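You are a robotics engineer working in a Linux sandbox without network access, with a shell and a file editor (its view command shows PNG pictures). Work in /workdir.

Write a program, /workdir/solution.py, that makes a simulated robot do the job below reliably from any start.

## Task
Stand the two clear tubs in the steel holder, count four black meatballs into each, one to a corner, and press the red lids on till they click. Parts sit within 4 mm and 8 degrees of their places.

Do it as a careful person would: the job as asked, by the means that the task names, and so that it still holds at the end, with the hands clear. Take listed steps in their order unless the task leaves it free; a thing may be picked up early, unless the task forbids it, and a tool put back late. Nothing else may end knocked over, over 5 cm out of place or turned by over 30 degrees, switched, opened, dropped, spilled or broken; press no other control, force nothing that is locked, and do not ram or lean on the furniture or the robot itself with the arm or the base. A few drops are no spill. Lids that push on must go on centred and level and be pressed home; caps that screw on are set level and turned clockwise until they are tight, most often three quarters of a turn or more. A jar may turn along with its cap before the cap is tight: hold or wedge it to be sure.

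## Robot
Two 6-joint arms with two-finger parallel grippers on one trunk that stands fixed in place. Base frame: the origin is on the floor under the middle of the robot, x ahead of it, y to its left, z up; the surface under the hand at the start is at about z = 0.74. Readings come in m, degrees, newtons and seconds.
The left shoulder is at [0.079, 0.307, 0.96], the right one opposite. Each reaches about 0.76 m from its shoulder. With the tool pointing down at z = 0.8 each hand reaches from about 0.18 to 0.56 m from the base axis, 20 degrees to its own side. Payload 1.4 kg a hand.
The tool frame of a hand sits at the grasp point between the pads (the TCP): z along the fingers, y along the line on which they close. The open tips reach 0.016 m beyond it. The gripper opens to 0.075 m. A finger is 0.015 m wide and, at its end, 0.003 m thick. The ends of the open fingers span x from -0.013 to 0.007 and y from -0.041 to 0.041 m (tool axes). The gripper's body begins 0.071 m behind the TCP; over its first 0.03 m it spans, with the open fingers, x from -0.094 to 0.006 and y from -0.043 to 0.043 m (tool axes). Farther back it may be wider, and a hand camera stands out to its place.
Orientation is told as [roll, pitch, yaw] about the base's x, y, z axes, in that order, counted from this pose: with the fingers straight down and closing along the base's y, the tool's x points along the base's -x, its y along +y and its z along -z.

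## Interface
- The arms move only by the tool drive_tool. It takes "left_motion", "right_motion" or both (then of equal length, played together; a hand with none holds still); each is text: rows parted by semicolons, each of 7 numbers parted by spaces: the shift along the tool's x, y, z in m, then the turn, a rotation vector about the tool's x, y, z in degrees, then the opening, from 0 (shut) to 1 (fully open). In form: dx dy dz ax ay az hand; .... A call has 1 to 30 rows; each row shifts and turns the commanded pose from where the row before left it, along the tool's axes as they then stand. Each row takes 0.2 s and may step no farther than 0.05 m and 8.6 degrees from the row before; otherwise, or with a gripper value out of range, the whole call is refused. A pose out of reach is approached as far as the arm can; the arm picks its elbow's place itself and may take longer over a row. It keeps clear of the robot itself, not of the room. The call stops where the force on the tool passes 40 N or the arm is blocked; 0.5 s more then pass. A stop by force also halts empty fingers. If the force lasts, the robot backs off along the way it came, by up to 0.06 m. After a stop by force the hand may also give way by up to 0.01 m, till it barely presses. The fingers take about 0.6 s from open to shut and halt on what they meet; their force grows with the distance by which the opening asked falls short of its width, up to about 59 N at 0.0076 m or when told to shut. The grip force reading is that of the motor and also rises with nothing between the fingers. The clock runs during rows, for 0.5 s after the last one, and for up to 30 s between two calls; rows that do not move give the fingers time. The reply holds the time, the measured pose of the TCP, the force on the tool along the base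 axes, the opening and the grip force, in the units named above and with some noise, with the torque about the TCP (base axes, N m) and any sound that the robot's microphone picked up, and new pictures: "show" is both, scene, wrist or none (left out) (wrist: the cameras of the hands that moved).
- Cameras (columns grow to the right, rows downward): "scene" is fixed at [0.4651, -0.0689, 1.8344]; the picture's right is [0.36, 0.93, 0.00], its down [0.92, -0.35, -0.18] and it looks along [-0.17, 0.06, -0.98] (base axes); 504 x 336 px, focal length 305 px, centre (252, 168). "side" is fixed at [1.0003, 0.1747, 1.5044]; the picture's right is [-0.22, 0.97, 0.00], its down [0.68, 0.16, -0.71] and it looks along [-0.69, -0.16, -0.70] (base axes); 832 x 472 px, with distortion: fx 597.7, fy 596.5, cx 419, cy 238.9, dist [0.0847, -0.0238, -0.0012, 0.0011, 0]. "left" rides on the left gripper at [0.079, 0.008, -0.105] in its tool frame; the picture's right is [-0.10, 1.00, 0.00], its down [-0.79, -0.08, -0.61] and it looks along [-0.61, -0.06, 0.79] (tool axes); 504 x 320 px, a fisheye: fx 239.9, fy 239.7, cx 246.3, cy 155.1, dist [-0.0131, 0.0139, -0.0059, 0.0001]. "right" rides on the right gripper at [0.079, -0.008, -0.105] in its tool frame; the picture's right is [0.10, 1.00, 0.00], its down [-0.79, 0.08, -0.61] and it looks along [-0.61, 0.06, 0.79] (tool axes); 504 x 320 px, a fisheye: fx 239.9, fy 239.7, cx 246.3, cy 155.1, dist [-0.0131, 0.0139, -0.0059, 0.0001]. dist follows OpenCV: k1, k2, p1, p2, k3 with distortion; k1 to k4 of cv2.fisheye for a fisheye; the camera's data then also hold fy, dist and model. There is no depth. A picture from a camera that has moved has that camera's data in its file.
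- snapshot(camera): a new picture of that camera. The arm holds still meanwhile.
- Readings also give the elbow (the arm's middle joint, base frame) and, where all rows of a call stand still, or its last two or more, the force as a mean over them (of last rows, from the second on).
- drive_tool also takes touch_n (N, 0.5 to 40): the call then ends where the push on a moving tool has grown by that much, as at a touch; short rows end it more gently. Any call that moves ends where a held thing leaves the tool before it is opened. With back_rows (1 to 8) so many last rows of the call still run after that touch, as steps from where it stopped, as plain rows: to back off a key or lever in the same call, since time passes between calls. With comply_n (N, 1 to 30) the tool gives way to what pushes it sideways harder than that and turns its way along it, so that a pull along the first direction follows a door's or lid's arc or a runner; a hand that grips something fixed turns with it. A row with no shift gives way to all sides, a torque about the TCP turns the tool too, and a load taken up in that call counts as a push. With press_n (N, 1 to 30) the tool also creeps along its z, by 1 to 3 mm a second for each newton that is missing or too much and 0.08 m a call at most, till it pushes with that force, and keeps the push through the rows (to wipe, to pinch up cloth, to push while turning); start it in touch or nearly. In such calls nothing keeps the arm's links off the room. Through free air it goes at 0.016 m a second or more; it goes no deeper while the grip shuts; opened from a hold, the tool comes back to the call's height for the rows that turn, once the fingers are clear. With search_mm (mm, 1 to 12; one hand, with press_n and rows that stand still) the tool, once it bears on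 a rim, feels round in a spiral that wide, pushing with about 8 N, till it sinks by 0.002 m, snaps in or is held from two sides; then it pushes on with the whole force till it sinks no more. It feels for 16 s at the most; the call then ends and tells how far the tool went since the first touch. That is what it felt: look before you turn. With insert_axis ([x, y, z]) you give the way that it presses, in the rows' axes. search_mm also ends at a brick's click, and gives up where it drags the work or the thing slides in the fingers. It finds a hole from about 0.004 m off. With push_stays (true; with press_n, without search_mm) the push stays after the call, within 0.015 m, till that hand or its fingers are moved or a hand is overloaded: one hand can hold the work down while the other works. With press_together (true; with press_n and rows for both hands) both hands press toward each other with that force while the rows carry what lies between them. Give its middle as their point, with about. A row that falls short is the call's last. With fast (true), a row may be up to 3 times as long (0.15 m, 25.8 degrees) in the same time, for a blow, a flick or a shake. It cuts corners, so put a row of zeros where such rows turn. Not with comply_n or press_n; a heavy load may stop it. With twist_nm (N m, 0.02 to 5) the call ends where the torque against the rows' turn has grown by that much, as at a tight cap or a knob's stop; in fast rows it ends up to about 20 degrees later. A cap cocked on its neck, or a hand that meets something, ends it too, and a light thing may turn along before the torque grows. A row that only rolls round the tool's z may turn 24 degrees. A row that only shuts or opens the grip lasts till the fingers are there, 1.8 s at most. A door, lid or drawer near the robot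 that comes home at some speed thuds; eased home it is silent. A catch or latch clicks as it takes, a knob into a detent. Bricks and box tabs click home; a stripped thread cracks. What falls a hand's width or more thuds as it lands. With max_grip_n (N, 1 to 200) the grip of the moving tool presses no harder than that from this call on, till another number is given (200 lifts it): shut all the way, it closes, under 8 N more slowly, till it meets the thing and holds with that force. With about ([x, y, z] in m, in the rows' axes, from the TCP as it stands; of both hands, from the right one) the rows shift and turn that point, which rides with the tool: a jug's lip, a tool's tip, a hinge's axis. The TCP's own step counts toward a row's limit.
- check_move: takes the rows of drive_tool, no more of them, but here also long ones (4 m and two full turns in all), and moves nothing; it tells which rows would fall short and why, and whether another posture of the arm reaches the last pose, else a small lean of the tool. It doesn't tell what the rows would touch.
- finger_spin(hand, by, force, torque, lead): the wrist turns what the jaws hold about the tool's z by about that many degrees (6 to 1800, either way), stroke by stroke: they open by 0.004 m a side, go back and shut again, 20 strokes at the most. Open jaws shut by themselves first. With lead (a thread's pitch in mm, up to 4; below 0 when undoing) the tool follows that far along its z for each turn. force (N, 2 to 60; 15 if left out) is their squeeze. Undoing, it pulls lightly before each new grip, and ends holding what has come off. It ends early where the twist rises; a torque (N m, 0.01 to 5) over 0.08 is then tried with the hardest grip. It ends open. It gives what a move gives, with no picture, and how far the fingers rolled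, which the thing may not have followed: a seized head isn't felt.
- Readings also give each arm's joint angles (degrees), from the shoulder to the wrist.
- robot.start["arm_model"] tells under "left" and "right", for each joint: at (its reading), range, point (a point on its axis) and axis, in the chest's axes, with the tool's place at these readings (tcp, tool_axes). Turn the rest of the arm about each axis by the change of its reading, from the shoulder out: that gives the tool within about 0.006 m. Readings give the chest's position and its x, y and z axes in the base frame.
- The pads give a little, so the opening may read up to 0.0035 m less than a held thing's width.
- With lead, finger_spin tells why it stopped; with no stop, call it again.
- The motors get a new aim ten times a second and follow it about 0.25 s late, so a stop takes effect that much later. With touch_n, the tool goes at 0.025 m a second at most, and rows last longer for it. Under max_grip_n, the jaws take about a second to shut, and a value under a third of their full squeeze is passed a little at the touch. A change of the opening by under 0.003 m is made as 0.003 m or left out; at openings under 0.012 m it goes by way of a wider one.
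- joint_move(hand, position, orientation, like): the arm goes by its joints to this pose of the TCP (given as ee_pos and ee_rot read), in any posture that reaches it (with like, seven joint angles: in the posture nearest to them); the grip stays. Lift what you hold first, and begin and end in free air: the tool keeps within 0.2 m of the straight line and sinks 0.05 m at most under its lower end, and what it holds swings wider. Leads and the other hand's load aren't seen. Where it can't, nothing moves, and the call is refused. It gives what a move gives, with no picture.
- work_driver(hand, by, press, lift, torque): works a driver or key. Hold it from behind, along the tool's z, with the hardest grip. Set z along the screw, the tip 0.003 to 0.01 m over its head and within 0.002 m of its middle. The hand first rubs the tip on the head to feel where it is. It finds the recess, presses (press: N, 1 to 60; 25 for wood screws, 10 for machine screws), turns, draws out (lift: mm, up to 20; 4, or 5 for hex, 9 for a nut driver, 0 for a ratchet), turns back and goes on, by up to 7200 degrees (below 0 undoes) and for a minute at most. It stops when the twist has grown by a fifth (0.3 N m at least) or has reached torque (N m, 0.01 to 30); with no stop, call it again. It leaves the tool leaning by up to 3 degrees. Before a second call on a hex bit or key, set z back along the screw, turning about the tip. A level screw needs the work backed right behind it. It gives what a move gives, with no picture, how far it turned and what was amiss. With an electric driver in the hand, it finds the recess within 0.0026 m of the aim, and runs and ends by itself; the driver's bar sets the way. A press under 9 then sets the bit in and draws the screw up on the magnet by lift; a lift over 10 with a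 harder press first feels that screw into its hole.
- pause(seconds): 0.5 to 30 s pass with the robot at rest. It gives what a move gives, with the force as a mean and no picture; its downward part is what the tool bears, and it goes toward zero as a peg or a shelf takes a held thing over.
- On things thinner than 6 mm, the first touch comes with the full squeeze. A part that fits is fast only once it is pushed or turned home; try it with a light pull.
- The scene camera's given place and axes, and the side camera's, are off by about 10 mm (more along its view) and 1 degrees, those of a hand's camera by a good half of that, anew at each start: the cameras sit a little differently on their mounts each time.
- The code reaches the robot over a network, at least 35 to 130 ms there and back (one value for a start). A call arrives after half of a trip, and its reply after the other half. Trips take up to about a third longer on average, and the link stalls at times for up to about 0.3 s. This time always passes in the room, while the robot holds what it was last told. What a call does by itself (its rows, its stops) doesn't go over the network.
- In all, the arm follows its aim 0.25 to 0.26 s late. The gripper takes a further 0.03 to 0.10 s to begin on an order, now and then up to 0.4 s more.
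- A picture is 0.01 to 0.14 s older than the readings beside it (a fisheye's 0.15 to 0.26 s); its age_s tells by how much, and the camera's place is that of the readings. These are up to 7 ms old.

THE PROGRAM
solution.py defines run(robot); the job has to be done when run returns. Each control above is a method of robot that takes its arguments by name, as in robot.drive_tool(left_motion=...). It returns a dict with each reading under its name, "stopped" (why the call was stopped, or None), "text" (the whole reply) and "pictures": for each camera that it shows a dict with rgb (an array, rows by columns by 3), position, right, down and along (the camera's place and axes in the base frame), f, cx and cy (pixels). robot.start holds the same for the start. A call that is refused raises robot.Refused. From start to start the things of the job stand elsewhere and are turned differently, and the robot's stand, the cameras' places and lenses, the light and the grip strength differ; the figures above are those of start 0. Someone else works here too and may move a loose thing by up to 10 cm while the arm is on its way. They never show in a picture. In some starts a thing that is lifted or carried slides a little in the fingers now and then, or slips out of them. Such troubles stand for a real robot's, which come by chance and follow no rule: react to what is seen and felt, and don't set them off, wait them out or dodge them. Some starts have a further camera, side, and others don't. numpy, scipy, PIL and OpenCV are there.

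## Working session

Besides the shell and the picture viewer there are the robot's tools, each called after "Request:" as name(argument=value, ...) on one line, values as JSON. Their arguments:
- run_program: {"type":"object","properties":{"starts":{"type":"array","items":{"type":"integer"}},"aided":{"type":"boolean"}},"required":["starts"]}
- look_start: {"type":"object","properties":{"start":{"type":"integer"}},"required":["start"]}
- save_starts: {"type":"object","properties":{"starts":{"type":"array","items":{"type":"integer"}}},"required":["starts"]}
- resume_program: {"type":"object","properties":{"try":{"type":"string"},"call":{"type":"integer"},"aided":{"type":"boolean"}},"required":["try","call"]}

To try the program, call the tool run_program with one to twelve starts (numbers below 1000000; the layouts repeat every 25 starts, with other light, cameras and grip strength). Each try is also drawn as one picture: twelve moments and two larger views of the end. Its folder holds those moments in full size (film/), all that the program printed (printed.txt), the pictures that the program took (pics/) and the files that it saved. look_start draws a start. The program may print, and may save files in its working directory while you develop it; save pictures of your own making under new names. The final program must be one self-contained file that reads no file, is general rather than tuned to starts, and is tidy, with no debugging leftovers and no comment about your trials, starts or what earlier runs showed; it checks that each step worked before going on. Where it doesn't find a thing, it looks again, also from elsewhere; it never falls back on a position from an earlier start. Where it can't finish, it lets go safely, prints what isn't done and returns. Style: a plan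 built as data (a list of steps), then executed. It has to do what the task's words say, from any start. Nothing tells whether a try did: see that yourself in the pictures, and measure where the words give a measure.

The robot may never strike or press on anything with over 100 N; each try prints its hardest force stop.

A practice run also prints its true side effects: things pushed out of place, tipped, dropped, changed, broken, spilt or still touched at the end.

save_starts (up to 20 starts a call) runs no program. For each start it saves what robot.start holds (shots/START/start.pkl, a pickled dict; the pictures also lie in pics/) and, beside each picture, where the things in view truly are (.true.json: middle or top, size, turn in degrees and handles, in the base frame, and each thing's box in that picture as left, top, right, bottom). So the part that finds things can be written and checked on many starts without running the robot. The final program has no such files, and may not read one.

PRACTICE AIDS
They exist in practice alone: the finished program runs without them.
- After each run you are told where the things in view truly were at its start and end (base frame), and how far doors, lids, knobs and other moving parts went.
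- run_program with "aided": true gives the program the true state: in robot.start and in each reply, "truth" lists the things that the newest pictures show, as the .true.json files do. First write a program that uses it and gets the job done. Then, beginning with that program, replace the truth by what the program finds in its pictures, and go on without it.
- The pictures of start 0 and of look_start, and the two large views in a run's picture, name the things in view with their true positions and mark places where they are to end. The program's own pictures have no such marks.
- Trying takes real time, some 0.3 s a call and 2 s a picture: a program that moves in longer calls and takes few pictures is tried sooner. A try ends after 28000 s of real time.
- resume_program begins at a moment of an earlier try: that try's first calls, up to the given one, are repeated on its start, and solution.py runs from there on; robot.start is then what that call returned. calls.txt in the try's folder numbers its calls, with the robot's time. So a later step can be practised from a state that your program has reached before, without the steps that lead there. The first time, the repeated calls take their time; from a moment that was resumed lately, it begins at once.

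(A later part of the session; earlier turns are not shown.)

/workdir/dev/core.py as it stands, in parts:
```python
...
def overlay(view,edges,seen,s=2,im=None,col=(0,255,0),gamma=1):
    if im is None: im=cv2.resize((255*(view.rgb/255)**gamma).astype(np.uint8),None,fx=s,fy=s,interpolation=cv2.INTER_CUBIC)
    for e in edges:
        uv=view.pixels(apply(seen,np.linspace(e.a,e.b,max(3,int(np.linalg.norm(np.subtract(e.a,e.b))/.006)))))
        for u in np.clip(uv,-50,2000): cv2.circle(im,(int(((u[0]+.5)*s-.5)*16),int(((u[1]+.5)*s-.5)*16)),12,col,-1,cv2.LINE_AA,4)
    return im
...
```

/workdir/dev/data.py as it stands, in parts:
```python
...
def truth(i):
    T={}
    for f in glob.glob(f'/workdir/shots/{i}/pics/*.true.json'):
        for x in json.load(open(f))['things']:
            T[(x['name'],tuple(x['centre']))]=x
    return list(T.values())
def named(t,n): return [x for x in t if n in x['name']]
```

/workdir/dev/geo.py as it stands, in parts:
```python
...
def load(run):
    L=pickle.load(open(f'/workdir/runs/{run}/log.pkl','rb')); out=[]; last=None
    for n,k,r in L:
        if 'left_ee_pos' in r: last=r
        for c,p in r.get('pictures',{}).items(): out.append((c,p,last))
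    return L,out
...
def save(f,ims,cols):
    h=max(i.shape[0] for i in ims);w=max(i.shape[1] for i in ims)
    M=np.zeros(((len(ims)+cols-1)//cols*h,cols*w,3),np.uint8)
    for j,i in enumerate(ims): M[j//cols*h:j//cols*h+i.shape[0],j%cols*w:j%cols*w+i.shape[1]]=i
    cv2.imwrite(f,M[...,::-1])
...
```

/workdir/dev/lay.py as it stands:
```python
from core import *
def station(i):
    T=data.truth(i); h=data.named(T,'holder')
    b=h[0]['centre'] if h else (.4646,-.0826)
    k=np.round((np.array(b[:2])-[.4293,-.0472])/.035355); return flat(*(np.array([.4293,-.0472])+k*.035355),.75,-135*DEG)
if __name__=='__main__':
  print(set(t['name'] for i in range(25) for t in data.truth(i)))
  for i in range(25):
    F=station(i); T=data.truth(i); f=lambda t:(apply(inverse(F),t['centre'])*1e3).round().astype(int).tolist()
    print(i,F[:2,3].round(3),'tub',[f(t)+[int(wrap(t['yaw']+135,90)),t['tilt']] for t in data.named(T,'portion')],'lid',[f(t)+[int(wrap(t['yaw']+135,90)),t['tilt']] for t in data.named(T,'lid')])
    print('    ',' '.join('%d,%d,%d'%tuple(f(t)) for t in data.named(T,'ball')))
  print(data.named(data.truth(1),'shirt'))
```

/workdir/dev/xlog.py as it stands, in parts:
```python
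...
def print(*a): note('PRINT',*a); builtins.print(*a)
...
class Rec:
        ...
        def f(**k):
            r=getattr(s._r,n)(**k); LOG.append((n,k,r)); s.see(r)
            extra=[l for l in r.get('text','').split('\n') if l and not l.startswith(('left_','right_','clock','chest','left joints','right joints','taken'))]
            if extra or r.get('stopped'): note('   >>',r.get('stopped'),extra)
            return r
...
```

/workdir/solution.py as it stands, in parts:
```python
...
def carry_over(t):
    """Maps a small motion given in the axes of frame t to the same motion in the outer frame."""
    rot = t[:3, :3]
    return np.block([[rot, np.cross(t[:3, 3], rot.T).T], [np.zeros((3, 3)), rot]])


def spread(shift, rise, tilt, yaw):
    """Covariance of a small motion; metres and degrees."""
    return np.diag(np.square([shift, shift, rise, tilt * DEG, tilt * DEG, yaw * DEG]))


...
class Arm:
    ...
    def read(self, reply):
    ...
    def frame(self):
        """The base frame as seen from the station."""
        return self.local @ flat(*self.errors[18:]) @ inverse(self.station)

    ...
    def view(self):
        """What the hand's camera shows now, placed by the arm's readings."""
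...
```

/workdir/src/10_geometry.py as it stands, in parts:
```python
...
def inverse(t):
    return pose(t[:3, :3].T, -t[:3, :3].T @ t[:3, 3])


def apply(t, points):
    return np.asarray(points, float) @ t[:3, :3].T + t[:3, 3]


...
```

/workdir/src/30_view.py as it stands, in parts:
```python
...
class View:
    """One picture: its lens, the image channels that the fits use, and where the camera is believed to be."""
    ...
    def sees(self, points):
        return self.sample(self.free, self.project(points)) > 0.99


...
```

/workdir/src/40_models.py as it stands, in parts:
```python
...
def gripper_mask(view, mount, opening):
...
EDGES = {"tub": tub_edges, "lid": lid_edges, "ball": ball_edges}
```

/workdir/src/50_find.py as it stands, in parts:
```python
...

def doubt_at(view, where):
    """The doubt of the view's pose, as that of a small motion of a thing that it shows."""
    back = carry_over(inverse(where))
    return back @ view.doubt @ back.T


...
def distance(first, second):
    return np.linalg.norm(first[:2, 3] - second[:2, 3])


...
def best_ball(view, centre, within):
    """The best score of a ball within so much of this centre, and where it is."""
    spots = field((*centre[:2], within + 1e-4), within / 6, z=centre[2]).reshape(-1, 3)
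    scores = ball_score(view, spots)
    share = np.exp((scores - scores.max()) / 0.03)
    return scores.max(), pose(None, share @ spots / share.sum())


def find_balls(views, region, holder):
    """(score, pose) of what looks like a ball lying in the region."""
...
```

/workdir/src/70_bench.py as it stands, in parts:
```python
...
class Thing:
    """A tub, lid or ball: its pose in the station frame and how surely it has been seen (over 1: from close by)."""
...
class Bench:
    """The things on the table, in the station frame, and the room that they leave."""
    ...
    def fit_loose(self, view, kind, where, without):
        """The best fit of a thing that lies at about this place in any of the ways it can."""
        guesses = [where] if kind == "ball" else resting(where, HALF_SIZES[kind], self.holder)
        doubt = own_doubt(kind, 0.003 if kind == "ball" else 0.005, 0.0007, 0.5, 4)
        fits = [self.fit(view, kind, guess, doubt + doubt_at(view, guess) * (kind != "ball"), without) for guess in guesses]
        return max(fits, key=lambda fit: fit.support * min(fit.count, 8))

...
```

Request:
run_program(starts=[16], aided=true)

```text
start 16: the program crashed; ended at 5 s after 3 calls; force stops 0; side effects: none; picture: runs/007_start16/film.png
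truly, at the start (base frame, m): portion tub middle [0.418, 0.103, 0.767], turned 137.0 degrees; boiled meatball middle [0.569, -0.066, 0.764], turned -20.0 degrees; boiled meatball middle [0.502, 0.092, 0.753], turned 5.0 degrees; boiled meatball middle [0.336, 0.073, 0.763], turned -113.0 degrees; boiled meatball middle [0.434, -0.289, 0.763], turned 164.0 degrees; portion tub middle [0.308, 0.004, 0.767], turned -135.0 degrees; boiled meatball middle [0.595, -0.119, 0.764], turned -76.0 degrees; boiled meatball middle [0.388, -0.257, 0.763], turned -97.0 degrees; boiled meatball middle [0.528, -0.168, 0.764], turned -167.0 degrees; boiled meatball middle [0.494, -0.201, 0.764], turned -33.0 degrees; tub lid middle [0.257, -0.104, 0.762], turned -135.0 degrees; tub lid middle [0.349, -0.196, 0.762], turned -135.0 degrees; tub holder middle [0.429, -0.047, 0.759], turned -135.0 degrees; grey work board middle [0.407, -0.081, 0.753], turned -135.0 degrees; red t-shirt middle [0.632, 0.148, 0.784], its own corners (two of the hem, then the upper outer ends) [[0.572, 0.076, 0.743], [0.626, 0.169, 0.742], [0.667, 0.0, 0.752], [0.541, 0.141, 0.741]], the middle of its top edge [0.733, 0.203, 0.745], 12% lying open
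truly, at the end (base frame, m): portion tub middle [0.418, 0.103, 0.767], turned 137.0 degrees; boiled meatball middle [0.569, -0.066, 0.764], turned -20.0 degrees; boiled meatball middle [0.502, 0.092, 0.753], turned 5.0 degrees; boiled meatball middle [0.336, 0.073, 0.763], turned -113.0 degrees; boiled meatball middle [0.434, -0.289, 0.763], turned 164.0 degrees; portion tub middle [0.308, 0.004, 0.767], turned -135.0 degrees; boiled meatball middle [0.595, -0.119, 0.764], turned -76.0 degrees; boiled meatball middle [0.388, -0.257, 0.763], turned -97.0 degrees; boiled meatball middle [0.528, -0.168, 0.764], turned -167.0 degrees; boiled meatball middle [0.494, -0.201, 0.764], turned -33.0 degrees; tub lid middle [0.257, -0.104, 0.762], turned -135.0 degrees; tub lid middle [0.349, -0.196, 0.762], turned -135.0 degrees
Traceback (most recent call last):
  File "solution.py", line 1752, in run
    try: _run(R)
         ~~~~^^^
  File "solution.py", line 1681, in run
    worker.begin()
    ~~~~~~~~~~~~^^
  File "solution.py", line 1653, in begin
    views = self.fixed_views()
  File "solution.py", line 1342, in fixed_views
    view.doubt = mount_doubt(view)
                 ^^^^^^^^^^^
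NameError: name 'mount_doubt' is not defined. Did you mean: 'own_doubt'?
```

```bash
cd /workdir; python - <<'E'
s=open('src/50_find.py').read()
s=s.replace('''def doubt_at(view, where):''','''def mount_doubt(view):
    """The doubt of a fixed camera's pose as it is told, as that of a small motion of the base frame."""
    about = carry_over(view.pose)
    return about @ spread(0.008, 0.02, 1.1, 1.1) @ about.T


def doubt_at(view, where):''')
open('src/50_find.py','w').write(s)
E
cat > dev/lint.py <<'E'
import symtable,builtins,ast,sys,re
src=open('/workdir/solution.py').read(); top=symtable.symtable(src,'s','exec'); G={s.get_name() for s in top.get_symbols() if s.is_assigned() or s.is_imported() or s.is_namespace()}; used=set()
def walk(t):
    for s in t.get_symbols():
        n=s.get_name()
        if s.is_referenced() and (s.is_global() or t is top):
            used.add(n)
            if n not in G and not hasattr(builtins,n): print('undefined',n,t.get_name())
    for c in t.get_children(): walk(c)
walk(top)
T=ast.parse(src); attrs={n.attr for n in ast.walk(T) if isinstance(n,ast.Attribute) and isinstance(n.ctx,ast.Load)}
if len(sys.argv)>1: print('unused',sorted(G-used),[f.name for c in T.body if isinstance(c,ast.ClassDef) for f in c.body if isinstance(f,ast.FunctionDef) and f.name not in attrs and f.name[0]!='_'])
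E
cat > dev/mk <<'E'
#!/bin/sh
cd /workdir; cat src/[0-9]*.py "$@" > solution.py; python dev/lint.py; python -c "import solution"
E
dev/mk dev/xlog.py; wc -l solution.py; python dev/lint.py 1
```

```text
1760 solution.py
unused ['Step'] ['fill', 'close']
```

Request:
run_program(starts=[16], aided=true)

```text
start 16: the program ran to its end; ended at 533 s after 261 calls; force stops 0; side effects: po lid1 is still touched; picture: runs/008_start16/film.png
truly, at the start (base frame, m): portion tub middle [0.418, 0.103, 0.767], turned 137.0 degrees; boiled meatball middle [0.569, -0.066, 0.764], turned -20.0 degrees; boiled meatball middle [0.502, 0.092, 0.753], turned 5.0 degrees; boiled meatball middle [0.336, 0.073, 0.763], turned -113.0 degrees; boiled meatball middle [0.434, -0.289, 0.763], turned 164.0 degrees; portion tub middle [0.308, 0.004, 0.767], turned -135.0 degrees; boiled meatball middle [0.595, -0.119, 0.764], turned -76.0 degrees; boiled meatball middle [0.388, -0.257, 0.763], turned -97.0 degrees; boiled meatball middle [0.528, -0.168, 0.764], turned -167.0 degrees; boiled meatball middle [0.494, -0.201, 0.764], turned -33.0 degrees; tub lid middle [0.257, -0.104, 0.762], turned -135.0 degrees; tub lid middle [0.349, -0.196, 0.762], turned -135.0 degrees; tub holder middle [0.429, -0.047, 0.759], turned -135.0 degrees; grey work board middle [0.407, -0.081, 0.753], turned -135.0 degrees; red t-shirt middle [0.632, 0.148, 0.784], its own corners (two of the hem, then the upper outer ends) [[0.572, 0.076, 0.743], [0.626, 0.169, 0.742], [0.667, 0.0, 0.752], [0.541, 0.141, 0.741]], the middle of its top edge [0.733, 0.203, 0.745], 12% lying open
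truly, at the end (base frame, m): portion tub middle [0.404, -0.11, 0.775], turned 127.0 degrees; boiled meatball middle [0.384, -0.105, 0.773], turned -51.0 degrees; boiled meatball middle [0.405, -0.09, 0.773], turned -5.0 degrees; boiled meatball middle [0.238, -0.49, 0.984], turned 146.0 degrees; boiled meatball middle [0.262, -0.512, 0.986], turned 105.0 degrees; portion tub middle [0.241, -0.51, 0.986], turned 47.0 degrees; boiled meatball middle [0.402, -0.133, 0.774], turned -87.0 degrees; boiled meatball middle [0.238, -0.53, 0.982], turned -153.0 degrees; boiled meatball middle [0.217, -0.51, 0.98], turned 113.0 degrees; boiled meatball middle [0.425, -0.111, 0.773], turned -25.0 degrees; tub lid middle [0.26, -0.114, 0.762], turned -136.0 degrees; tub lid middle [0.238, -0.51, 1.008], turned 136.0 degrees
fill 1: the ball is not where it was seen
fill 1: the ball is not where it was seen
close 0: the right arm stopped: stopped in row 6 (right hand): the arm was blocked; the commanded pose is now the measured one
close 0: the right arm stopped: stopped in row 6 (right hand): the arm was blocked; the commanded pose is now the measured one
close 0: the right arm stopped: stopped in row 6 (right hand): the arm was blocked; the commanded pose is now the measured one
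close 0: the right arm stopped: stopped in row 5 (right hand): the arm was blocked; the commanded pose is now the measured one
close 0: the right arm stopped: stopped in row 6 (right hand): the arm was blocked; the commanded pose is now the measured one
close 0: the right arm stopped: stopped in row 6 (right hand): the arm was blocked; the commanded pose is now the measured one
close 0: the right arm stopped: stopped in row 6 (right hand): the arm was blocked; the commanded pose is now the measured one
not done: Step(action='close', pocket=0, corner=None)
```

```bash
cd /workdir; N=runs/008_start16/notes.txt; head -112 $N | cut -c1-210
```

```text
[1]   travel 1 [224, -500, 1022] [-0.1  0.   0.1 -0.1  0.1  0. ]
[2]   travel 1 [256, 466, 1023] [-0.1  0.   0.5  0.2  0.1  0.7]
[4] stock ['tub[-95, -114]0.83', 'tub[53, -122]0.80', 'lid[163, -82]0.94', 'lid[161, 48]0.94', 'ball[64, 155]0.98', 'ball[17, 157]0.96', 'ball[-85, 112]0.92', 'ball[179, 119]0.85', 'ball[170, 173]0.80', 'ball[-
[4] ===== seat 0 None cpu 15
[4] grasp right tub [53, -122, 0] cost 7.3 open 75 lean 0 yaw 0
[5]   travel 1 [39, 7, 189] [-0.3  0.1  0.  -0.  -0.1 -0. ]
[5] look r 0.88/130 local [-0.3 -0.2 -0.1 -0.1  0.1 -0. ] 
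[6]   fingers 30.0 -> 29.5 0.1N
[7]   fingers 75.0 -> 75.0 0.2N
[7] mount True
[7] look r 0.89/131 local [-2.5  2.1 -0.1 -0.2 -0.3  0. ] 
[8]   travel 1 [-1, -15, 166] [ 0.2  0.2 -0.1 -0.2  0.1 -0.1]
[8] look r 0.86/113 local [-1.9 -0.2 -0.6  0.  -0.1 -0.1] 
[9]   travel 1 [18, -28, 135] [ 0.1 -0.  -0.2  0.3 -0.1  0. ]
[9] look r 0.86/152 local [-0.3  0.  -0.4 -0.2  0.1  0. ] 
[9] grasp right tub [53, -122, 0] cost 3.4 open 75 lean 0 yaw -90
[10]   travel 1 [53, -122, 86] [ 0.1  0.4 -0.6  0.6  0.1  0.1]
[10] look r 0.85/118 local [-0.3  0.2 -0.8 -0.3  0.2 -0. ] 
[10]   shown ['ball[-16, -152]', 'tub 1.65 err [ 0.9 -1.2  0.2] yaw -0.2 tilt 0.6/0']
[10] grasp right tub [51, -123, 0] cost 2.6 open 75 lean 0 yaw -90
[11]   glide [-0.7 -0.1  0.7 -0.   0.   0. ] F [2.7 0.2 0.2]
[11] look r 0.82/108 local [-0.3  0.3 -1.1 -0.3 -0.1 -0.2] 
[11]   shown ['tub 1.64 err [ 1.3 -1.4  0.6] yaw 0.0 tilt 0.6/0']
[11]   trim 0 True [-1.1 -0.3  2.   0.1  0.3  0.4]
[12]   glide [ 0.7 -0.3 -0.2  0.   0.2  0. ] F [-0.1 -0.   0.7]
[12]   trim 0 True [ 0.7 -0.3 -0.2  0.   0.2  0. ]
[13]   fingers 0.0 -> 65.5 8.4N
[14]   glide [ 0.1  1.  -1.4  0.1 -0.2  0.1] F [ 0.9 -0.2 -0.9]
[15]   travel 1 [-46, 9, 69] [ 0.1 -0.3 -0.1 -0.2 -0.   0. ]
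[15] look r 0.82/188 local [ 0.7 -0.3  0.1 -0.   0.7 -0.1] held err [-0.9 -0.4 -0.4] yaw 0.4 tilt 3.2/0 in [ 0.1  0.7 31.8]
[16]   glide [-0.8 -1.4  1.5 -0.3  0.1 -0.3] F [ 4.8 -1.3  0. ]
[16] look r 0.82/169 local [ 0.7  0.6 -0.3  0.2  0.8  0.1] held err [-0.5 -0.6 -0.3] yaw 0.3 tilt 1.0/3 in [ 0.2  0.9 31.6]
[22]   trim 6 True [-0.5 -0.1 -0.4 -0.3 -0.9  0.3]
[23] look r 0.83/170 local [ 0.5  0.7 -0.2  0.2  0.7  0.2] held err [-0.6 -0.2  0.2] yaw 1.1 tilt 1.0/3 in [-0.   1.  31.7]
[27]   trim 4 True [-0.4  0.4 -0.4 -0.1 -0.9  0.3]
[28]   glide [-0.6  0.8 -1.9  0.  -0.2 -0.4] F [ 5.7 -1.3  0.2]
[28] look r 0.81/161 local [ 1.1  0.3 -0.1 -0.   0.6  0. ] held err [-0.9 -1.  -0. ] yaw 0.9 tilt 0.8/4 in [ 0.8  1.1 30.9]
[29]   fingers 75.0 -> 75.0 0.0N
[30]   glide [ 3.1 -1.9 -0.3 -0.1 -0.4 -0.2] F [ 3.8 -1.9  0.7]
[31]   travel 1 [-37, 29, 90] [-0.   0.7 -2.   0.3  0.   0. ]
[31] look r 0.76/177 local [-1.  -0.5 -0.1 -0.1  0.5  0.1] 
[31] inspect err [-1.4 -0.1 -0.6] yaw -0.0 tilt 0.0/0 0 []
[31] ===== seat 1 None cpu 24
[31] grasp right tub [-95, -114, 0] cost 6.6 open 75 lean 19 yaw -90
[32]   travel 1 [-94, -112, 88] [ 0.1 -0.2  0.8 -0.3 -0.5  0.3]
[32] look r 0.75/78 local [-0.1  1.  -1.1 -0.1  0.1 -0.1] 
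[32]   shown ['ball[-135, -52]', 'tub 1.62 err [-0.8 -1.  -0.1] yaw -0.5 tilt 0.5/0']
[32] grasp right tub [-99, -115, 0] cost 5.4 open 75 lean 19 yaw -88
[33]   glide [ 4.  -2.3 -4.7 -0.2 -0.6 -0. ] F [5.2 0.6 1.1]
[33] look r 0.80/79 local [-0.9  1.  -0.8 -0.1  0.3  0.2] 
[33]   shown ['tub 1.66 err [-0.7 -1.2  0.5] yaw 0.1 tilt 0.2/0']
[37]   trim 4 True [ 0.2 -0.1 -1.5  0.7  0.6 -0.3]
[38]   glide [-0.9 -2.2 -0.7 -0.1  0.1  0.1] F [1.2 1.6 1.8]
[39]   trim 1 True [-0.7 -0.3 -0.7  0.5  0.1 -0.1]
[40]   fingers 0.0 -> 65.5 8.4N
[41]   glide [ 1.7 -1.4 -0.5 -0.  -0.1 -0. ] F [ 0.8  0.3 -2. ]
[42]   travel 1 [54, 9, 72] [ 0.1  0.   0.1 -0.2 -0.1  0.1]
[42] look r 0.76/174 local [-0.6  1.5 -0.1 -0.  -0.1  0. ] held err [-0.2 -0.5 -1.2] yaw 1.0 tilt 0.5/0 in [ 5.7  0.3 32.7]
[43]   glide [-0.4 -1.1 -0.7  0.1  0.1  0. ] F [0.1 0.6 1.2]
[43] look r 0.75/174 local [-0.6  1.7 -0.1  0.1  0.   0. ] held err [-0.8  0.5 -0.2] yaw 0.0 tilt 0.6/1 in [ 5.2 -0.2 32.5]
[44]   trim 1 True [ 0.3 -0.3 -1.  -0.1 -0.7 -0.2]
[45]   glide [ 0.1 -0.6  0.1 -0.1 -0.1  0.1] F [0.2 0.4 0.7]
[45] look r 0.75/156 local [-0.4  0.8 -0.  -0.1 -0.  -0.1] held err [-6.  -0.7 -4.1] yaw 0.1 tilt 0.5/1 in [ 1.4 -0.  37.3]
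[46]   fingers 75.0 -> 75.0 0.0N
[47]   glide [ 0.6 -0.2  0.1 -0.1 -0.3  0. ] F [ 0.3  0.6 -1.2]
[48]   travel 1 [37, 9, 96] [ 0.1  0.2 -0.2  0.1  0.  -0.2]
[48] look r 0.82/175 local [-0.5  1.4  0.1  0.2  0.  -0.1] 
[48] inspect err [-0.2 -0.4 -0.6] yaw 0.0 tilt 0.0/0 0 []
[48] ===== fill 0 (-0.016, 0.016) cpu 28
[48] grasp right ball [179, 119, 13] cost 0.8 open 43 lean 0 yaw -120
[49]   fingers 43.0 -> 43.0 0.1N
[50]   travel 1 [179, 120, 79] [ 0.1  0.2  0.   0.1 -0.1 -0.1]
[50] look r 0.81/138 local [ 0.6  1.  -0.5  0.5 -0.  -0.2] 
[50]   shown ['ball 1.86 err [1.1 0.5 1.2]', 'ball[64, 156]', 'lid[162, 49]']
[50] grasp right ball [179, 120, 14] cost 0.3 open 43 lean 0 yaw -120
[51]   glide [ 0.3 -0.7 -0.7  0.  -0.  -0.1] F [-0.1 -0.1  1.1]
[51] look r 0.79/124 local [ 0.6  0.9 -0.1  0.3  0.  -0.2] 
[51]   shown ['ball 1.87 err [0.7 0.6 0.9]']
[51]   trim 0 True [ 0.1 -1.1 -1.4 -0.1  0.  -0.1]
[52]   glide [ 1.2 -0.7 -0.9 -0.2 -0.3  0.1] F [ 0.1 -0.1  1.2]
[52]   trim 0 True [ 1.2 -0.7 -0.9 -0.2 -0.3  0.1]
[53]   fingers 0.0 -> 27.0 6.4N
[54]   glide [ 0.4  0.5  0.8 -0.  -0.  -0.1] F [ 0.5  0.1 -2.4]
[55]   travel 1 [-60, 21, 83] [-0.3  0.2 -0.3  0.  -0.1 -0. ]
[55] look r 0.76/126 local [-0.2  1.9 -0.3  0.2  0.1  0.3] held err [-0.3  1.3  1.5] in [-0.7 -0.5  9.2]
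[56]   glide [-0.4  1.7  0.9 -0.   0.2 -0.2] F [-0.1 -0.   0.5]
[57]   trim 1 True [-0.4 -0.1  0.9 -0.6  0.3 -0.2]
[58]   fingers 35.0 -> 35.0 0.1N
[59]   glide [ 1.1 -0.8  0.3 -0.  -0.   0.1] F [-1.1  0.1 -2.3]
[60]   travel 1 [-48, 7, 99] [-0.1  0.3 -0.1  0.1  0.1  0.2]
[60] look r 0.78/123 local [ 0.4  1.3 -0.2  0.1  0.1  0.1] 
[60] inspect err [-1.6  0.2 -0.6] yaw -0.1 tilt 0.0/0 1 [[-10, 17, 15]]
[60] ===== fill 0 (0.016, -0.016) cpu 36
[60] grasp right ball [-16, -152, 13] cost 0.8 open 43 lean 0 yaw -75
[61]   fingers 43.0 -> 43.0 0.1N
[62]   travel 1 [-14, -153, 77] [-0.1  0.1 -0.5  0.2  0.2 -0.2]
[62] look r 0.81/116 local [-0.  -1.1 -1.3 -0.2 -0.2  0.1] 
[62]   shown ['ball 1.85 err [ 1.6 -1.6  0.3]', 'ball[-133, -54]']
[62] grasp right ball [-17, -153, 13] cost 0.4 open 43 lean 0 yaw -74
[63]   glide [-0.4  0.3  0.7 -0.1  0.  -0.1] F [-0.3 -0.3  1.1]
[63] look r 0.81/111 local [ 0.4  0.8 -1.1 -0.1  0.   0. ] 
[63]   shown ['ball 1.84 err [ 1.3 -1.7 -0.4]']
[64]   trim 1 True [ 0.  -0.8  0.3  0.3 -0.  -0. ]
[65]   glide [ 0.4 -0.9  0.   0.2 -0.2  0.2] F [0.3 0.6 1. ]
[65]   trim 0 True [ 0.4 -0.9  0.   0.2 -0.2  0.2]
[66]   fingers 0.0 -> 25.5 7.6N
[67]   glide [-0.2 -0.2 -0.5  0.1 -0.   0. ] F [ 0.4 -0.2 -0.9]
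[68]   travel 1 [-28, -5, 82] [ 0.3 -0.1  0.1 -0.2 -0.1  0.1]
[68] look r 0.77/149 local [-0.6  2.4  0.5  0.1  0.2  0.2] held err [1.3 1.4 1. ] in [-2.1 -1.2  6.1]
[69]   glide [-1.1 -0.2  1.3  0.   0.2  0.1] F [-0.5  0.6  3.1]
[69]   trim 0 True [-1.1 -0.2  1.3  0.   0.2  0.1]
[70]   fingers 33.5 -> 33.5 0.0N
```

View /workdir/runs/008_start16/film.png

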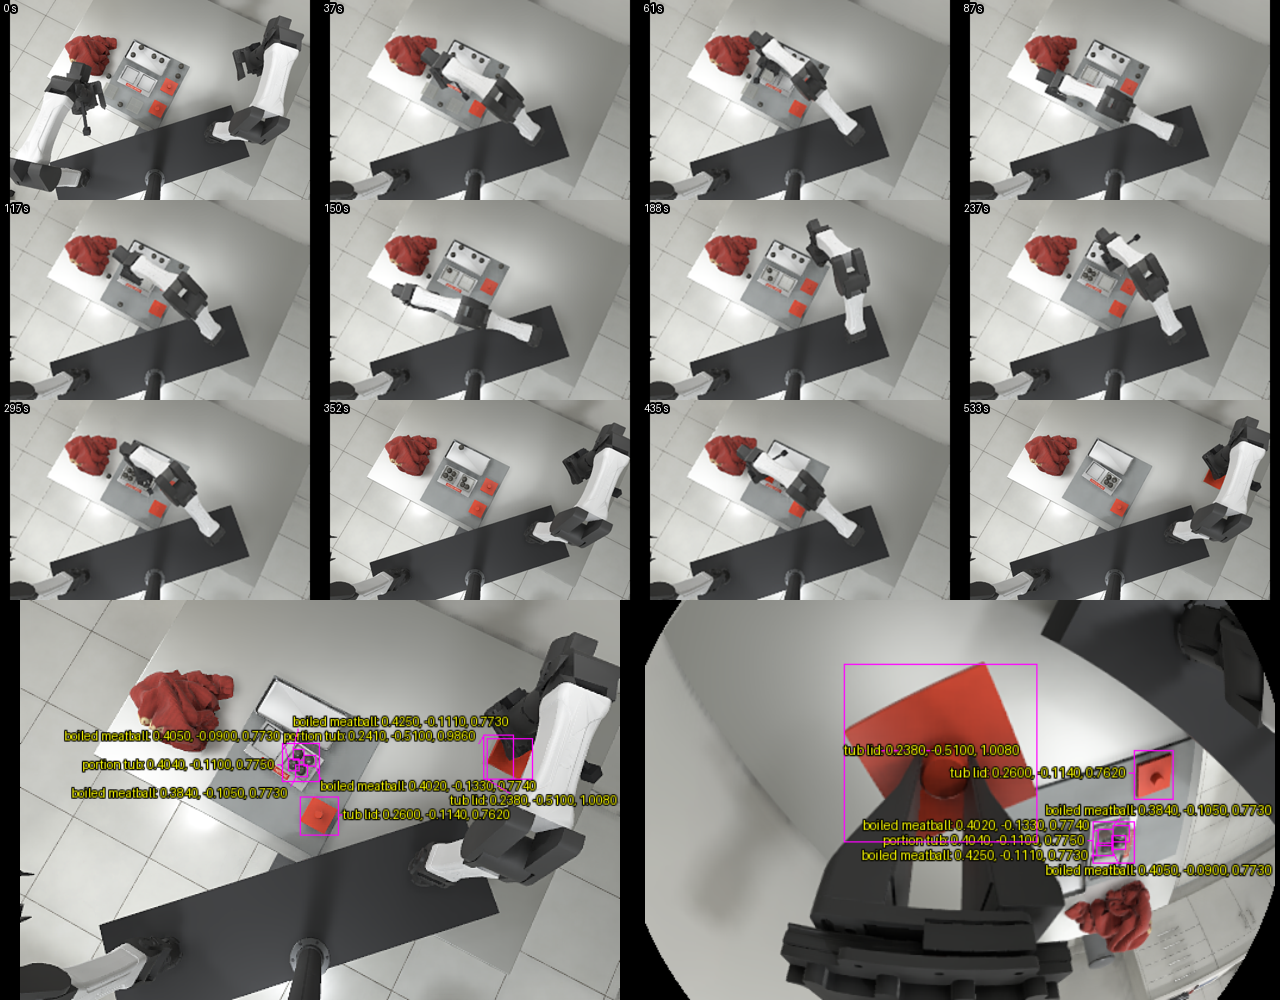

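```bash
cd /workdir; N=runs/008_start16/notes.txt; grep -n "inspect\|PRINT\|UNPL" $N | cut -c1-170; sed -n '/===== close 0/,$p' $N | head -48 | cut -c1-230; grep -i "sound\|click\|hear" $N | cut -c1-250 | head
```

```text
42:[31] inspect err [-1.4 -0.1 -0.6] yaw -0.0 tilt 0.0/0 0 []
68:[48] inspect err [-0.2 -0.4 -0.6] yaw 0.0 tilt 0.0/0 0 []
92:[60] inspect err [-1.6  0.2 -0.6] yaw -0.1 tilt 0.0/0 1 [[-10, 17, 15]]
116:[72] inspect err [-1.9  0.3 -0.6] yaw -0.3 tilt 0.0/0 2 [[13, -19, 15], [-10, 17, 15]]
140:[86] inspect err [-1.7  0.3 -0.6] yaw -0.3 tilt 0.0/0 3 [[13, -19, 15], [-17, -14, 15], [-10, 17, 15]]
164:[97] inspect err [-1.3  0.2 -0.6] yaw 0.5 tilt 0.0/0 4 [[13, -19, 15], [-17, -14, 15], [-11, 18, 15], [18, 12, 15]]
188:[108] inspect err [ 0.2 -0.2 -0.6] yaw -0.3 tilt 0.0/0 1 [[-16, 14, 15]]
195:[110] PRINT fill 1: the ball is not where it was seen
217:[136] inspect err [ 0.8  0.9 -0.6] yaw 0.6 tilt 0.0/0 2 [[12, -18, 15], [-17, 13, 15]]
241:[150] inspect err [ 0.9  0.4 -0.6] yaw -0.2 tilt 0.0/0 3 [[13, -17, 15], [-13, -15, 15], [-17, 13, 15]]
252:[153] PRINT fill 1: the ball is not where it was seen
277:[172] inspect err [ 1.   0.5 -0.6] yaw -0.4 tilt 0.0/0 4 [[12, -17, 15], [-13, -15, 15], [15, 17, 16], [-17, 13, 15]]
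304:[184] PRINT close 0: the right arm stopped: stopped in row 6 (right hand): the arm was blocked; the commanded pose is now the measured one
327:[195] PRINT close 0: the right arm stopped: stopped in row 6 (right hand): the arm was blocked; the commanded pose is now the measured one
344:[202] PRINT close 0: the right arm stopped: stopped in row 6 (right hand): the arm was blocked; the commanded pose is now the measured one
389:[231] PRINT close 0: the right arm stopped: stopped in row 5 (right hand): the arm was blocked; the commanded pose is now the measured one
411:[243] PRINT close 0: the right arm stopped: stopped in row 6 (right hand): the arm was blocked; the commanded pose is now the measured one
432:[252] PRINT close 0: the right arm stopped: stopped in row 6 (right hand): the arm was blocked; the commanded pose is now the measured one
452:[260] PRINT close 0: the right arm stopped: stopped in row 6 (right hand): the arm was blocked; the commanded pose is now the measured one
453:[260] PRINT not done: Step(action='close', pocket=0, corner=None)
[172] ===== close 0 None cpu 96
[172] grasp right lid [161, 48, 0] cost 1.8 open 42 lean 0 yaw -30
[173]   fingers 42.0 -> 41.8 0.0N
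[174]   travel 1 [161, 49, 85] [-0.1 -0.1  0.3 -0.3 -0.3 -0. ]
[174] look r 0.80/116 local [-0.5 -0.7 -0.2 -0.   0.  -0.2] 
[174]   shown ['lid 1.91 err [ 1.9 -0.4  0.7] yaw -0.3 tilt 0.4/0']
[174] grasp right lid [164, 48, 0] cost 1.7 open 42 lean 9 yaw -30
[175]   glide [-1.8  1.2  1.  -0.1  0.4 -0.2] F [-0.1 -0.9  1.3]
[175] look r 0.76/86 local [-0.8  0.7 -0.3 -0.1  0.3 -0.1] 
[175]   shown ['lid 1.88 err [ 1.5 -0.   0.7] yaw -0.1 tilt 0.1/0']
[175]   trim 0 True [-1.   0.7  1.4 -0.1 -0.  -0.1]
[176]   glide [-0.4  0.6  0.4  0.2  0.1  0. ] F [ 0.3 -0.7  1.4]
[176]   trim 0 True [-0.4  0.6  0.4  0.2  0.1  0. ]
[177]   fingers 0.0 -> 20.5 29.6N
[178]   glide [-1.7  0.4 -0.  -0.   0.1 -0.1] F [-0.6 -0.4 -1. ]
[179]   travel 1 [-45, 9, 92] [-0.1 -0.1 -0.  -0.3  0.2  0.1]
[179] look r 0.77/123 local [-0.9  1.6 -0.1  0.3 -0.1 -0.1] held err [-1.4  0.8  0.4] yaw -0.1 tilt 1.1/1 in [ 2.4 -0.2 27.2]
[180]   glide [-0.7 -0.8 -0.1  0.   0.1  0.1] F [-7.   1.1 -0.7]
[180] look r 0.76/143 local [-0.2  2.4  0.   0.3 -0.3 -0. ] held err [-1.7  0.9 -0. ] yaw 0.3 tilt 0.7/1 in [ 2.4 -0.2 27.1]
[180]   trim 0 True [ 0.6 -0.5 -0.5 -0.6  0.4  0.2]
[181]   glide [-0.2 -0.2  1.3  0.1 -0.   0. ] F [-4.6  0.8 -1.3]
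[182]   push [ -0.  -0. -12.] miss [-1.9  1.7  7.7  0.4  0.5 -0.2] F [ 2.1  0.3 13.3]
[183]    >> None ['heard: snap']
[183]   push [ -0.  -0. -22.] miss [-2.2  2.2 10.2  0.4  0.6 -0.3] F [-0.1 -0.1 22.6]
[184]    >> stopped in row 6 (right hand): the arm was blocked; the commanded pose is now the measured one ['stops so far: 1', 'stopped in row 6 (right hand): the arm was blocked; the commanded pose is now the measured one']
[184]   push [ -0.  -0. -32.] miss [-0.2  1.6  7.3  0.2  0.2 -0.3] F [-0.4  0.1  6. ]
[184] PRINT close 0: the right arm stopped: stopped in row 6 (right hand): the arm was blocked; the commanded pose is now the measured one
[185]    >> None ['stops so far: 1']
[185]   travel 1 [-39, 9, 77] [ 0.1 -1.4 -1.1  0.2  0.1 -0.1]
[185] look r 0.76/129 local [-0.9  0.7 -0.3  0.3  0.1 -0. ] held err [-0.8  1.1  0.3] yaw 0.5 tilt 2.3/2 in [ 2.5 -0.1 26.8]
[186]    >> None ['stops so far: 1']
[186]   glide [ 0.   0.2  0.2  0.1 -0.   0. ] F [-5.5  0.5 -0.6]
[186] look r 0.77/140 local [-0.4  2.7 -0.1  0.3 -0.4 -0.1] held err [-1.6  1.   0.8] yaw 0.1 tilt 0.3/0 in [ 2.6  0.1 26.7]
[187]    >> None ['stops so far: 1']
[188]    >> None ['stops so far: 1']
[189]    >> None ['stops so far: 1']
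[189]   trim 3 True [-0.1  0.2  1.3 -0.1  0.5  0.1]
[190]    >> None ['stops so far: 1']
[190] look r 0.78/145 local [-0.4  2.  -0.4  0.4 -0.4  0. ] held err [-1.6  0.1 -0.4] yaw -0.2 tilt 0.7/0 in [ 2.4 -0.2 27.1]
[191]    >> None ['stops so far: 1']
[191]   trim 1 True [-0.2  0.3  1.7 -0.1  0.7 -0.3]
[192]    >> None ['stops so far: 1']
[192]   glide [ 0.   0.   0.7 -0.1 -0.1  0. ] F [-5.9  1.5 -1.2]
[193]    >> None ['stops so far: 1']
[193]   push [ -0.  -0. -12.] miss [-1.5  1.9  9.   0.2  0.5 -0.2] F [-0.5 -0.5 10.8]
[194]    >> None ['stops so far: 1']
[194]   push [ -0.  -0. -22.] miss [-3.5  2.1 11.7  0.2  0.9 -0.2] F [-2.1  1.2 21.6]
[195]    >> stopped in row 6 (right hand): the arm was blocked; the commanded pose is now the measured one ['stops so far: 2', 'stopped in row 6 (right hand): the arm was blocked; the commanded pose is now the measured one']
[183]    >> None ['heard: snap']
```

```bash
cd /workdir/dev; cat > rd.py <<'E'
from core import *
from lay import station
def rd(run):
    import glob
    d=glob.glob('/workdir/runs/'+run)[0]; LOG,LOOKS=pickle.load(open(d+'/log.pkl','rb')); return LOG,LOOKS,int(d.split('start')[-1])
def view_of(LOG,K):
    v=View(LOG[K['call']][2]['pictures'][K['hand']]); v.pose,v.doubt,v.placed=K['pose'],K['doubt'],K['placed']; v.free=gripper_mask(v,K['mount'],K['opening']); return v
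def bench_of(K,i):
    B=Bench(station(i%25)); B.holder=K['holder']; B.loose=[Thing(*t) for t in K['things']]; return B
E
python - <<'E'
from rd import *
LOG,LOOKS,i=rd('008*'); F=station(16)
for c in range(178,204):
    n,k,r=LOG[c]; T=r.get('truth') or []
    print(c,r.get('right_ee_pos'),r.get('right_wrist_force'),[(t['name'][-3:],(apply(inverse(F),t['centre'])*1e3).round(1).tolist(),t['tilt']) for t in T if ('lid' in t['name'] or 'portion' in t['name']) and apply(inverse(F),t['centre'])[0]<0])
print(LOG[183][2]['text'][-300:]); print([k for k in LOG[183][2] if 'left' not in k and 'right' not in k], LOG[183][2].get('heard'))
ims=[]
for K in LOOKS:
    if K['call'] in(180,186,45,28,108,97): 
        v=view_of(LOG,K); im=overlay(v,EDGES[K['held']](inverse(inverse(K['mount'])@K['hold'])[:3,3]) if K['held'] else [],inverse(K['mount'])@K['hold'],1.25 if 0 else 2); ims.append(im[:440,250:760])
save('/tmp/a.png',ims,3)
E
cd ..; N=runs/008_start16/notes.txt; sed -n '189,196p;242,253p' $N | cut -c1-250
```

```text
178 [0.3494, -0.196, 0.8112] [0.1, 0.7, -1.0] [('tub', [-46.6, 8.1, 25.0], 0)]
179 [0.4701, -0.0175, 0.8405] [-5.3, -3.2, -0.7] [('tub', [-46.6, 8.1, 25.0], 0), ('lid', [-45.9, 6.0, 76.0], 1)]
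180 [0.4729, -0.0181, 0.8239] [5.8, 4.1, -0.7] [('tub', [-46.6, 8.1, 25.0], 0), ('lid', [-46.6, 8.1, 59.0], 1)]
181 [0.4735, -0.0199, 0.817] [3.9, 2.6, -1.3] [('tub', [-46.6, 8.1, 25.0], 0), ('lid', [-46.6, 8.1, 52.0], 0)]
182 [0.471, -0.0197, 0.8106] [-1.3, -1.7, 13.3] [('tub', [-46.6, 8.1, 25.0], 0), ('lid', [-45.9, 7.4, 48.0], 0)]
183 [0.4705, -0.0195, 0.8081] [0.0, 0.1, 22.6] [('tub', [-47.3, 7.4, 25.0], 0), ('lid', [-46.6, 8.1, 47.0], 0)]
184 [0.4723, -0.0186, 0.811] [0.3, 0.2, 6.0] [('tub', [-47.3, 7.4, 25.0], 0), ('lid', [-46.6, 8.1, 47.0], 0)]
185 [0.4668, -0.0257, 0.8273] [0.1, -0.3, -1.7] [('tub', [-36.0, 6.0, 39.0], 2), ('lid', [-37.4, 6.0, 62.0], 2)]
186 [0.4738, -0.0173, 0.8235] [4.3, 3.5, -0.6] [('tub', [-48.0, 8.1, 35.0], 0), ('lid', [-48.0, 8.1, 58.0], 0)]
187 [0.4684, -0.0196, 0.8228] [1.2, 1.9, -0.6] [('tub', [-42.4, 6.7, 35.0], 1), ('lid', [-42.4, 6.7, 58.0], 1)]
188 [0.4726, -0.0161, 0.8217] [4.6, 3.4, -0.5] [('tub', [-47.3, 7.4, 34.0], 0), ('lid', [-48.0, 8.1, 56.0], 0)]
189 [0.4705, -0.0178, 0.8215] [1.3, 1.1, -2.1] [('tub', [-45.2, 6.7, 34.0], 0), ('lid', [-45.9, 7.4, 56.0], 0)]
190 [0.4704, -0.0178, 0.8216] [1.1, 1.3, -1.2] [('tub', [-45.2, 6.7, 34.0], 0), ('lid', [-45.9, 7.4, 57.0], 0)]
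191 [0.4712, -0.0186, 0.822] [1.4, 1.1, -1.4] [('tub', [-45.2, 8.1, 34.0], 0), ('lid', [-45.9, 7.4, 57.0], 0)]
192 [0.4732, -0.0193, 0.818] [5.3, 3.0, -1.2] [('tub', [-47.3, 7.4, 30.0], 1), ('lid', [-46.6, 8.1, 53.0], 1)]
193 [0.4709, -0.019, 0.8097] [0.0, 0.7, 10.8] [('tub', [-47.3, 7.4, 25.0], 0), ('lid', [-47.3, 7.4, 47.0], 0)]
194 [0.4693, -0.0202, 0.807] [2.4, 0.6, 21.6] [('tub', [-47.3, 7.4, 25.0], 0), ('lid', [-47.3, 7.4, 47.0], 0)]
195 [0.472, -0.018, 0.8113] [0.5, 0.9, 5.6] [('tub', [-47.3, 7.4, 25.0], 0), ('lid', [-47.3, 7.4, 47.0], 0)]
196 [0.4664, -0.025, 0.8269] [0.1, 0.3, -2.7] [('tub', [-37.4, 6.0, 39.0], 2), ('lid', [-37.4, 6.0, 61.0], 2)]
197 [0.4735, -0.017, 0.8265] [3.6, 2.3, -0.7] [('tub', [-48.0, 8.1, 38.0], 0), ('lid', [-48.0, 8.1, 61.0], 0)]
198 [0.4724, -0.0174, 0.8241] [2.9, 0.8, -1.0] [('tub', [-46.6, 8.1, 36.0], 0), ('lid', [-47.3, 7.4, 59.0], 0)]
199 [0.4742, -0.0181, 0.819] [5.1, 4.3, -1.1] [('tub', [-48.7, 7.4, 31.0], 1), ('lid', [-48.7, 7.4, 54.0], 1)]
200 [0.4708, -0.0189, 0.8097] [-0.7, -0.7, 11.5] [('tub', [-46.6, 6.7, 25.0], 0), ('lid', [-46.6, 6.7, 47.0], 0)]
201 [0.47, -0.0185, 0.8081] [-2.0, -0.5, 20.9] [('tub', [-46.6, 6.7, 25.0], 0), ('lid', [-46.6, 6.7, 47.0], 0)]
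202 [0.4719, -0.018, 0.8111] [0.6, 0.3, 6.8] [('tub', [-46.6, 6.7, 25.0], 0), ('lid', [-46.6, 6.7, 47.0], 0)]
203 [0.4671, -0.025, 0.829] [-0.5, -0.6, -3.0] [('tub', [-37.4, 6.0, 41.0], 2), ('lid', [-38.8, 6.0, 64.0], 2)]
force: 30.0
right_joint angles: [35.8, 60.3, 0.0, 52.0, 65.1, 80.0, -73.0]
right_elbow: [0.2618, -0.1538, 1.0912]
right joints allow a turn about the tool's z of: [200.0, -40.0]
chest position: [-0.0002, -0.0, 0.9601]
chest axes: [[1.0, 0.0, 0.0003], [0.0, 1.0, 0.0], [-0.0003, 0.0, 1.0]]
heard: snap
['stopped', 'text', 'clock', 'chest position', 'chest axes', 'heard', 'truth', 'pictures'] snap
[108] ===== fill 1 (0.016, -0.016) cpu 62
[108] grasp right ball [-133, -54, 13] cost 3.5 open 43 lean 28 yaw -104
[109]   fingers 43.0 -> 42.5 0.1N
[110]   travel 1 [-127, -54, 76] [ 0.1  0.4 -0.9  0.4 -0.1  0.2]
[110] look r 0.77/76 local [-0.1  0.2 -0.8 -0.   0.3  0.1] 
[110]   shown []
[110] PRINT fill 1: the ball is not where it was seen
[110] grasp right ball [-85, 112, 14] cost 2.6 open 43 lean 19 yaw -120
[150] ===== fill 1 (0.016, 0.016) cpu 76
[150] grasp right ball [-69, 169, 14] cost 12.4 open 37 lean 28 yaw -164
[151]   travel 1 [-72, 167, 82] [ 0.  -0.4  1.6  0.3  0.   0.2]
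[151] look r 0.69/46 local [ 1.  -0.7  0.5  0.1 -0.  -0. ] 
[151]   shown ['ball 1.56 err [-0.6  1.7  0.6]']
[151] grasp right ball [-67, 170, 15] cost 4.9 open 43 lean 20 yaw 0
[152]   fingers 43.0 -> 42.5 0.0N
[153]   travel 1 [-55, 163, 61] [-0.  -0.2 -3.3 -0.1  0.1 -0.2]
[153] look r 0.77/64 local [-1.  -0.3 -1.   0.2  0.2 -0.2] 
[153]   shown []
[153] PRINT fill 1: the ball is not where it was seen
[153] no grasp 0
```

View /tmp/a.png

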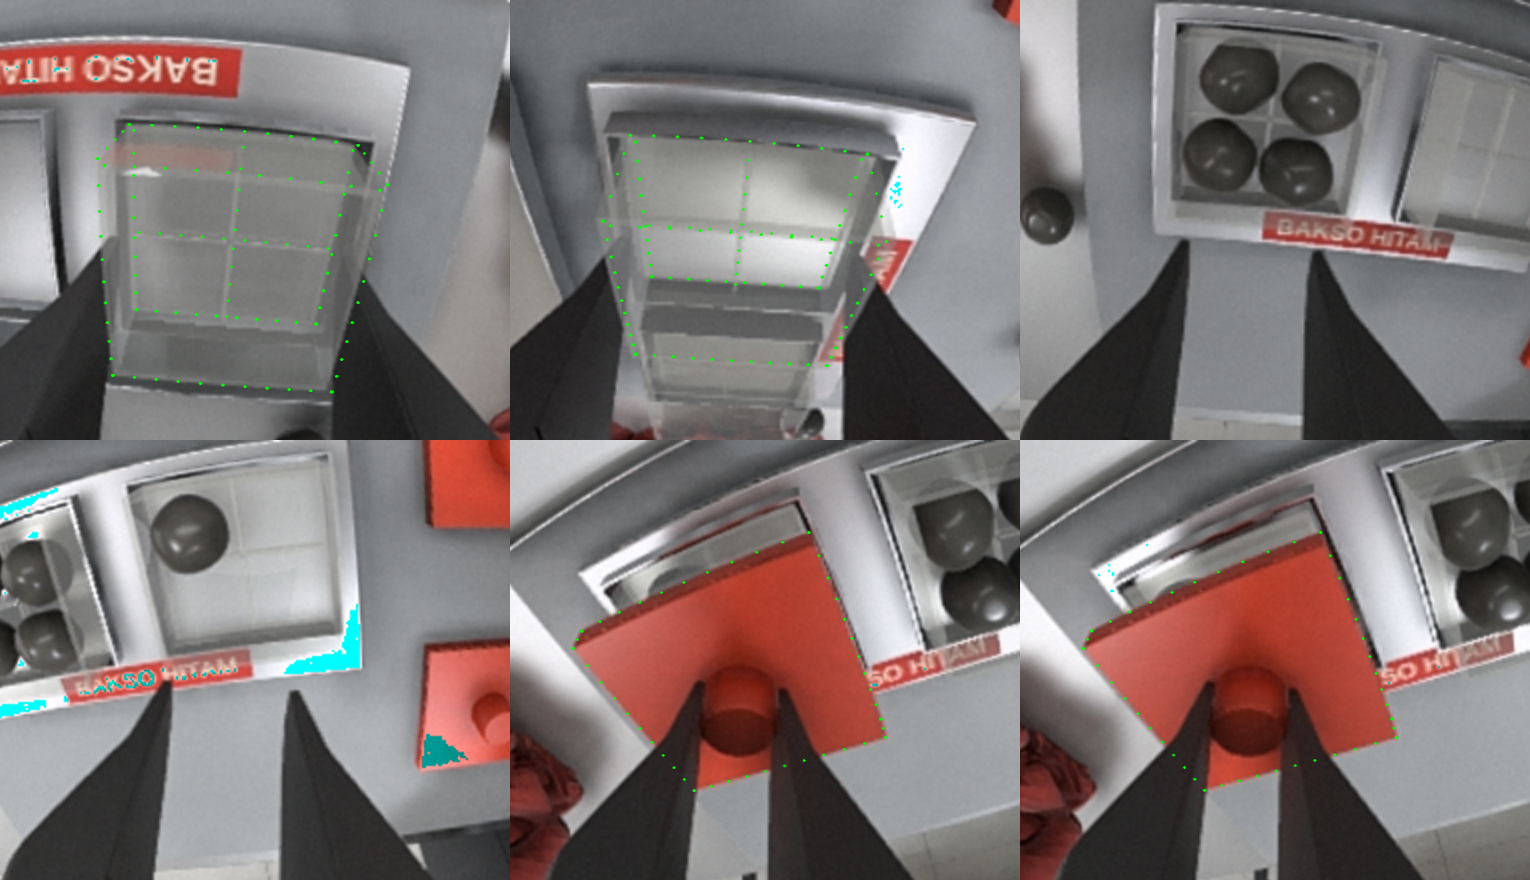

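```bash
cd /workdir/dev; python - <<'E'
from rd import *
import json
print(json.load(open('/workdir/shots/0/pics/000_scene.true.json')).keys(), data.named(data.truth(0),'ball')[0], data.named(data.truth(0),'portion')[0],data.named(data.truth(0),'holder')[0],data.named(data.truth(0),'lid')[0])
LOG,LOOKS,i=rd('008*'); ims=[]
for K in LOOKS:
    if K['call'] in(110,153,151): 
        v=view_of(LOG,K); B=bench_of(K,i); im=np.clip(v.rgb,0,255).astype(np.uint8).copy(); im[v.free==0,2]=120
        for t in K['truth']:
            if 'ball' in t[0] and t[1][2]<.018 and np.linalg.norm(v.eye-t[1])<.25:
                s,w=best_ball(v,t[1],.004); f=B.fit_loose(v,'ball',w,min(B.loose,key=lambda x:distance(x.pose,w))); print(K['call'],t[1]*1e3,'%.2f'%s,w[:3,3]*1e3,f.support,f.count,v.sees(t[1]),[(round(a,2),(b[:3,3]*1e3).round()) for a,b in find_balls([v],(*t[1][:2],.04),B.holder)])
        ims.append(im)
save('/tmp/a.png',ims,3)
E
```

```text
Traceback (most recent call last):
  File "<stdin>", line 3, in <module>
IndexError: list index out of range
```

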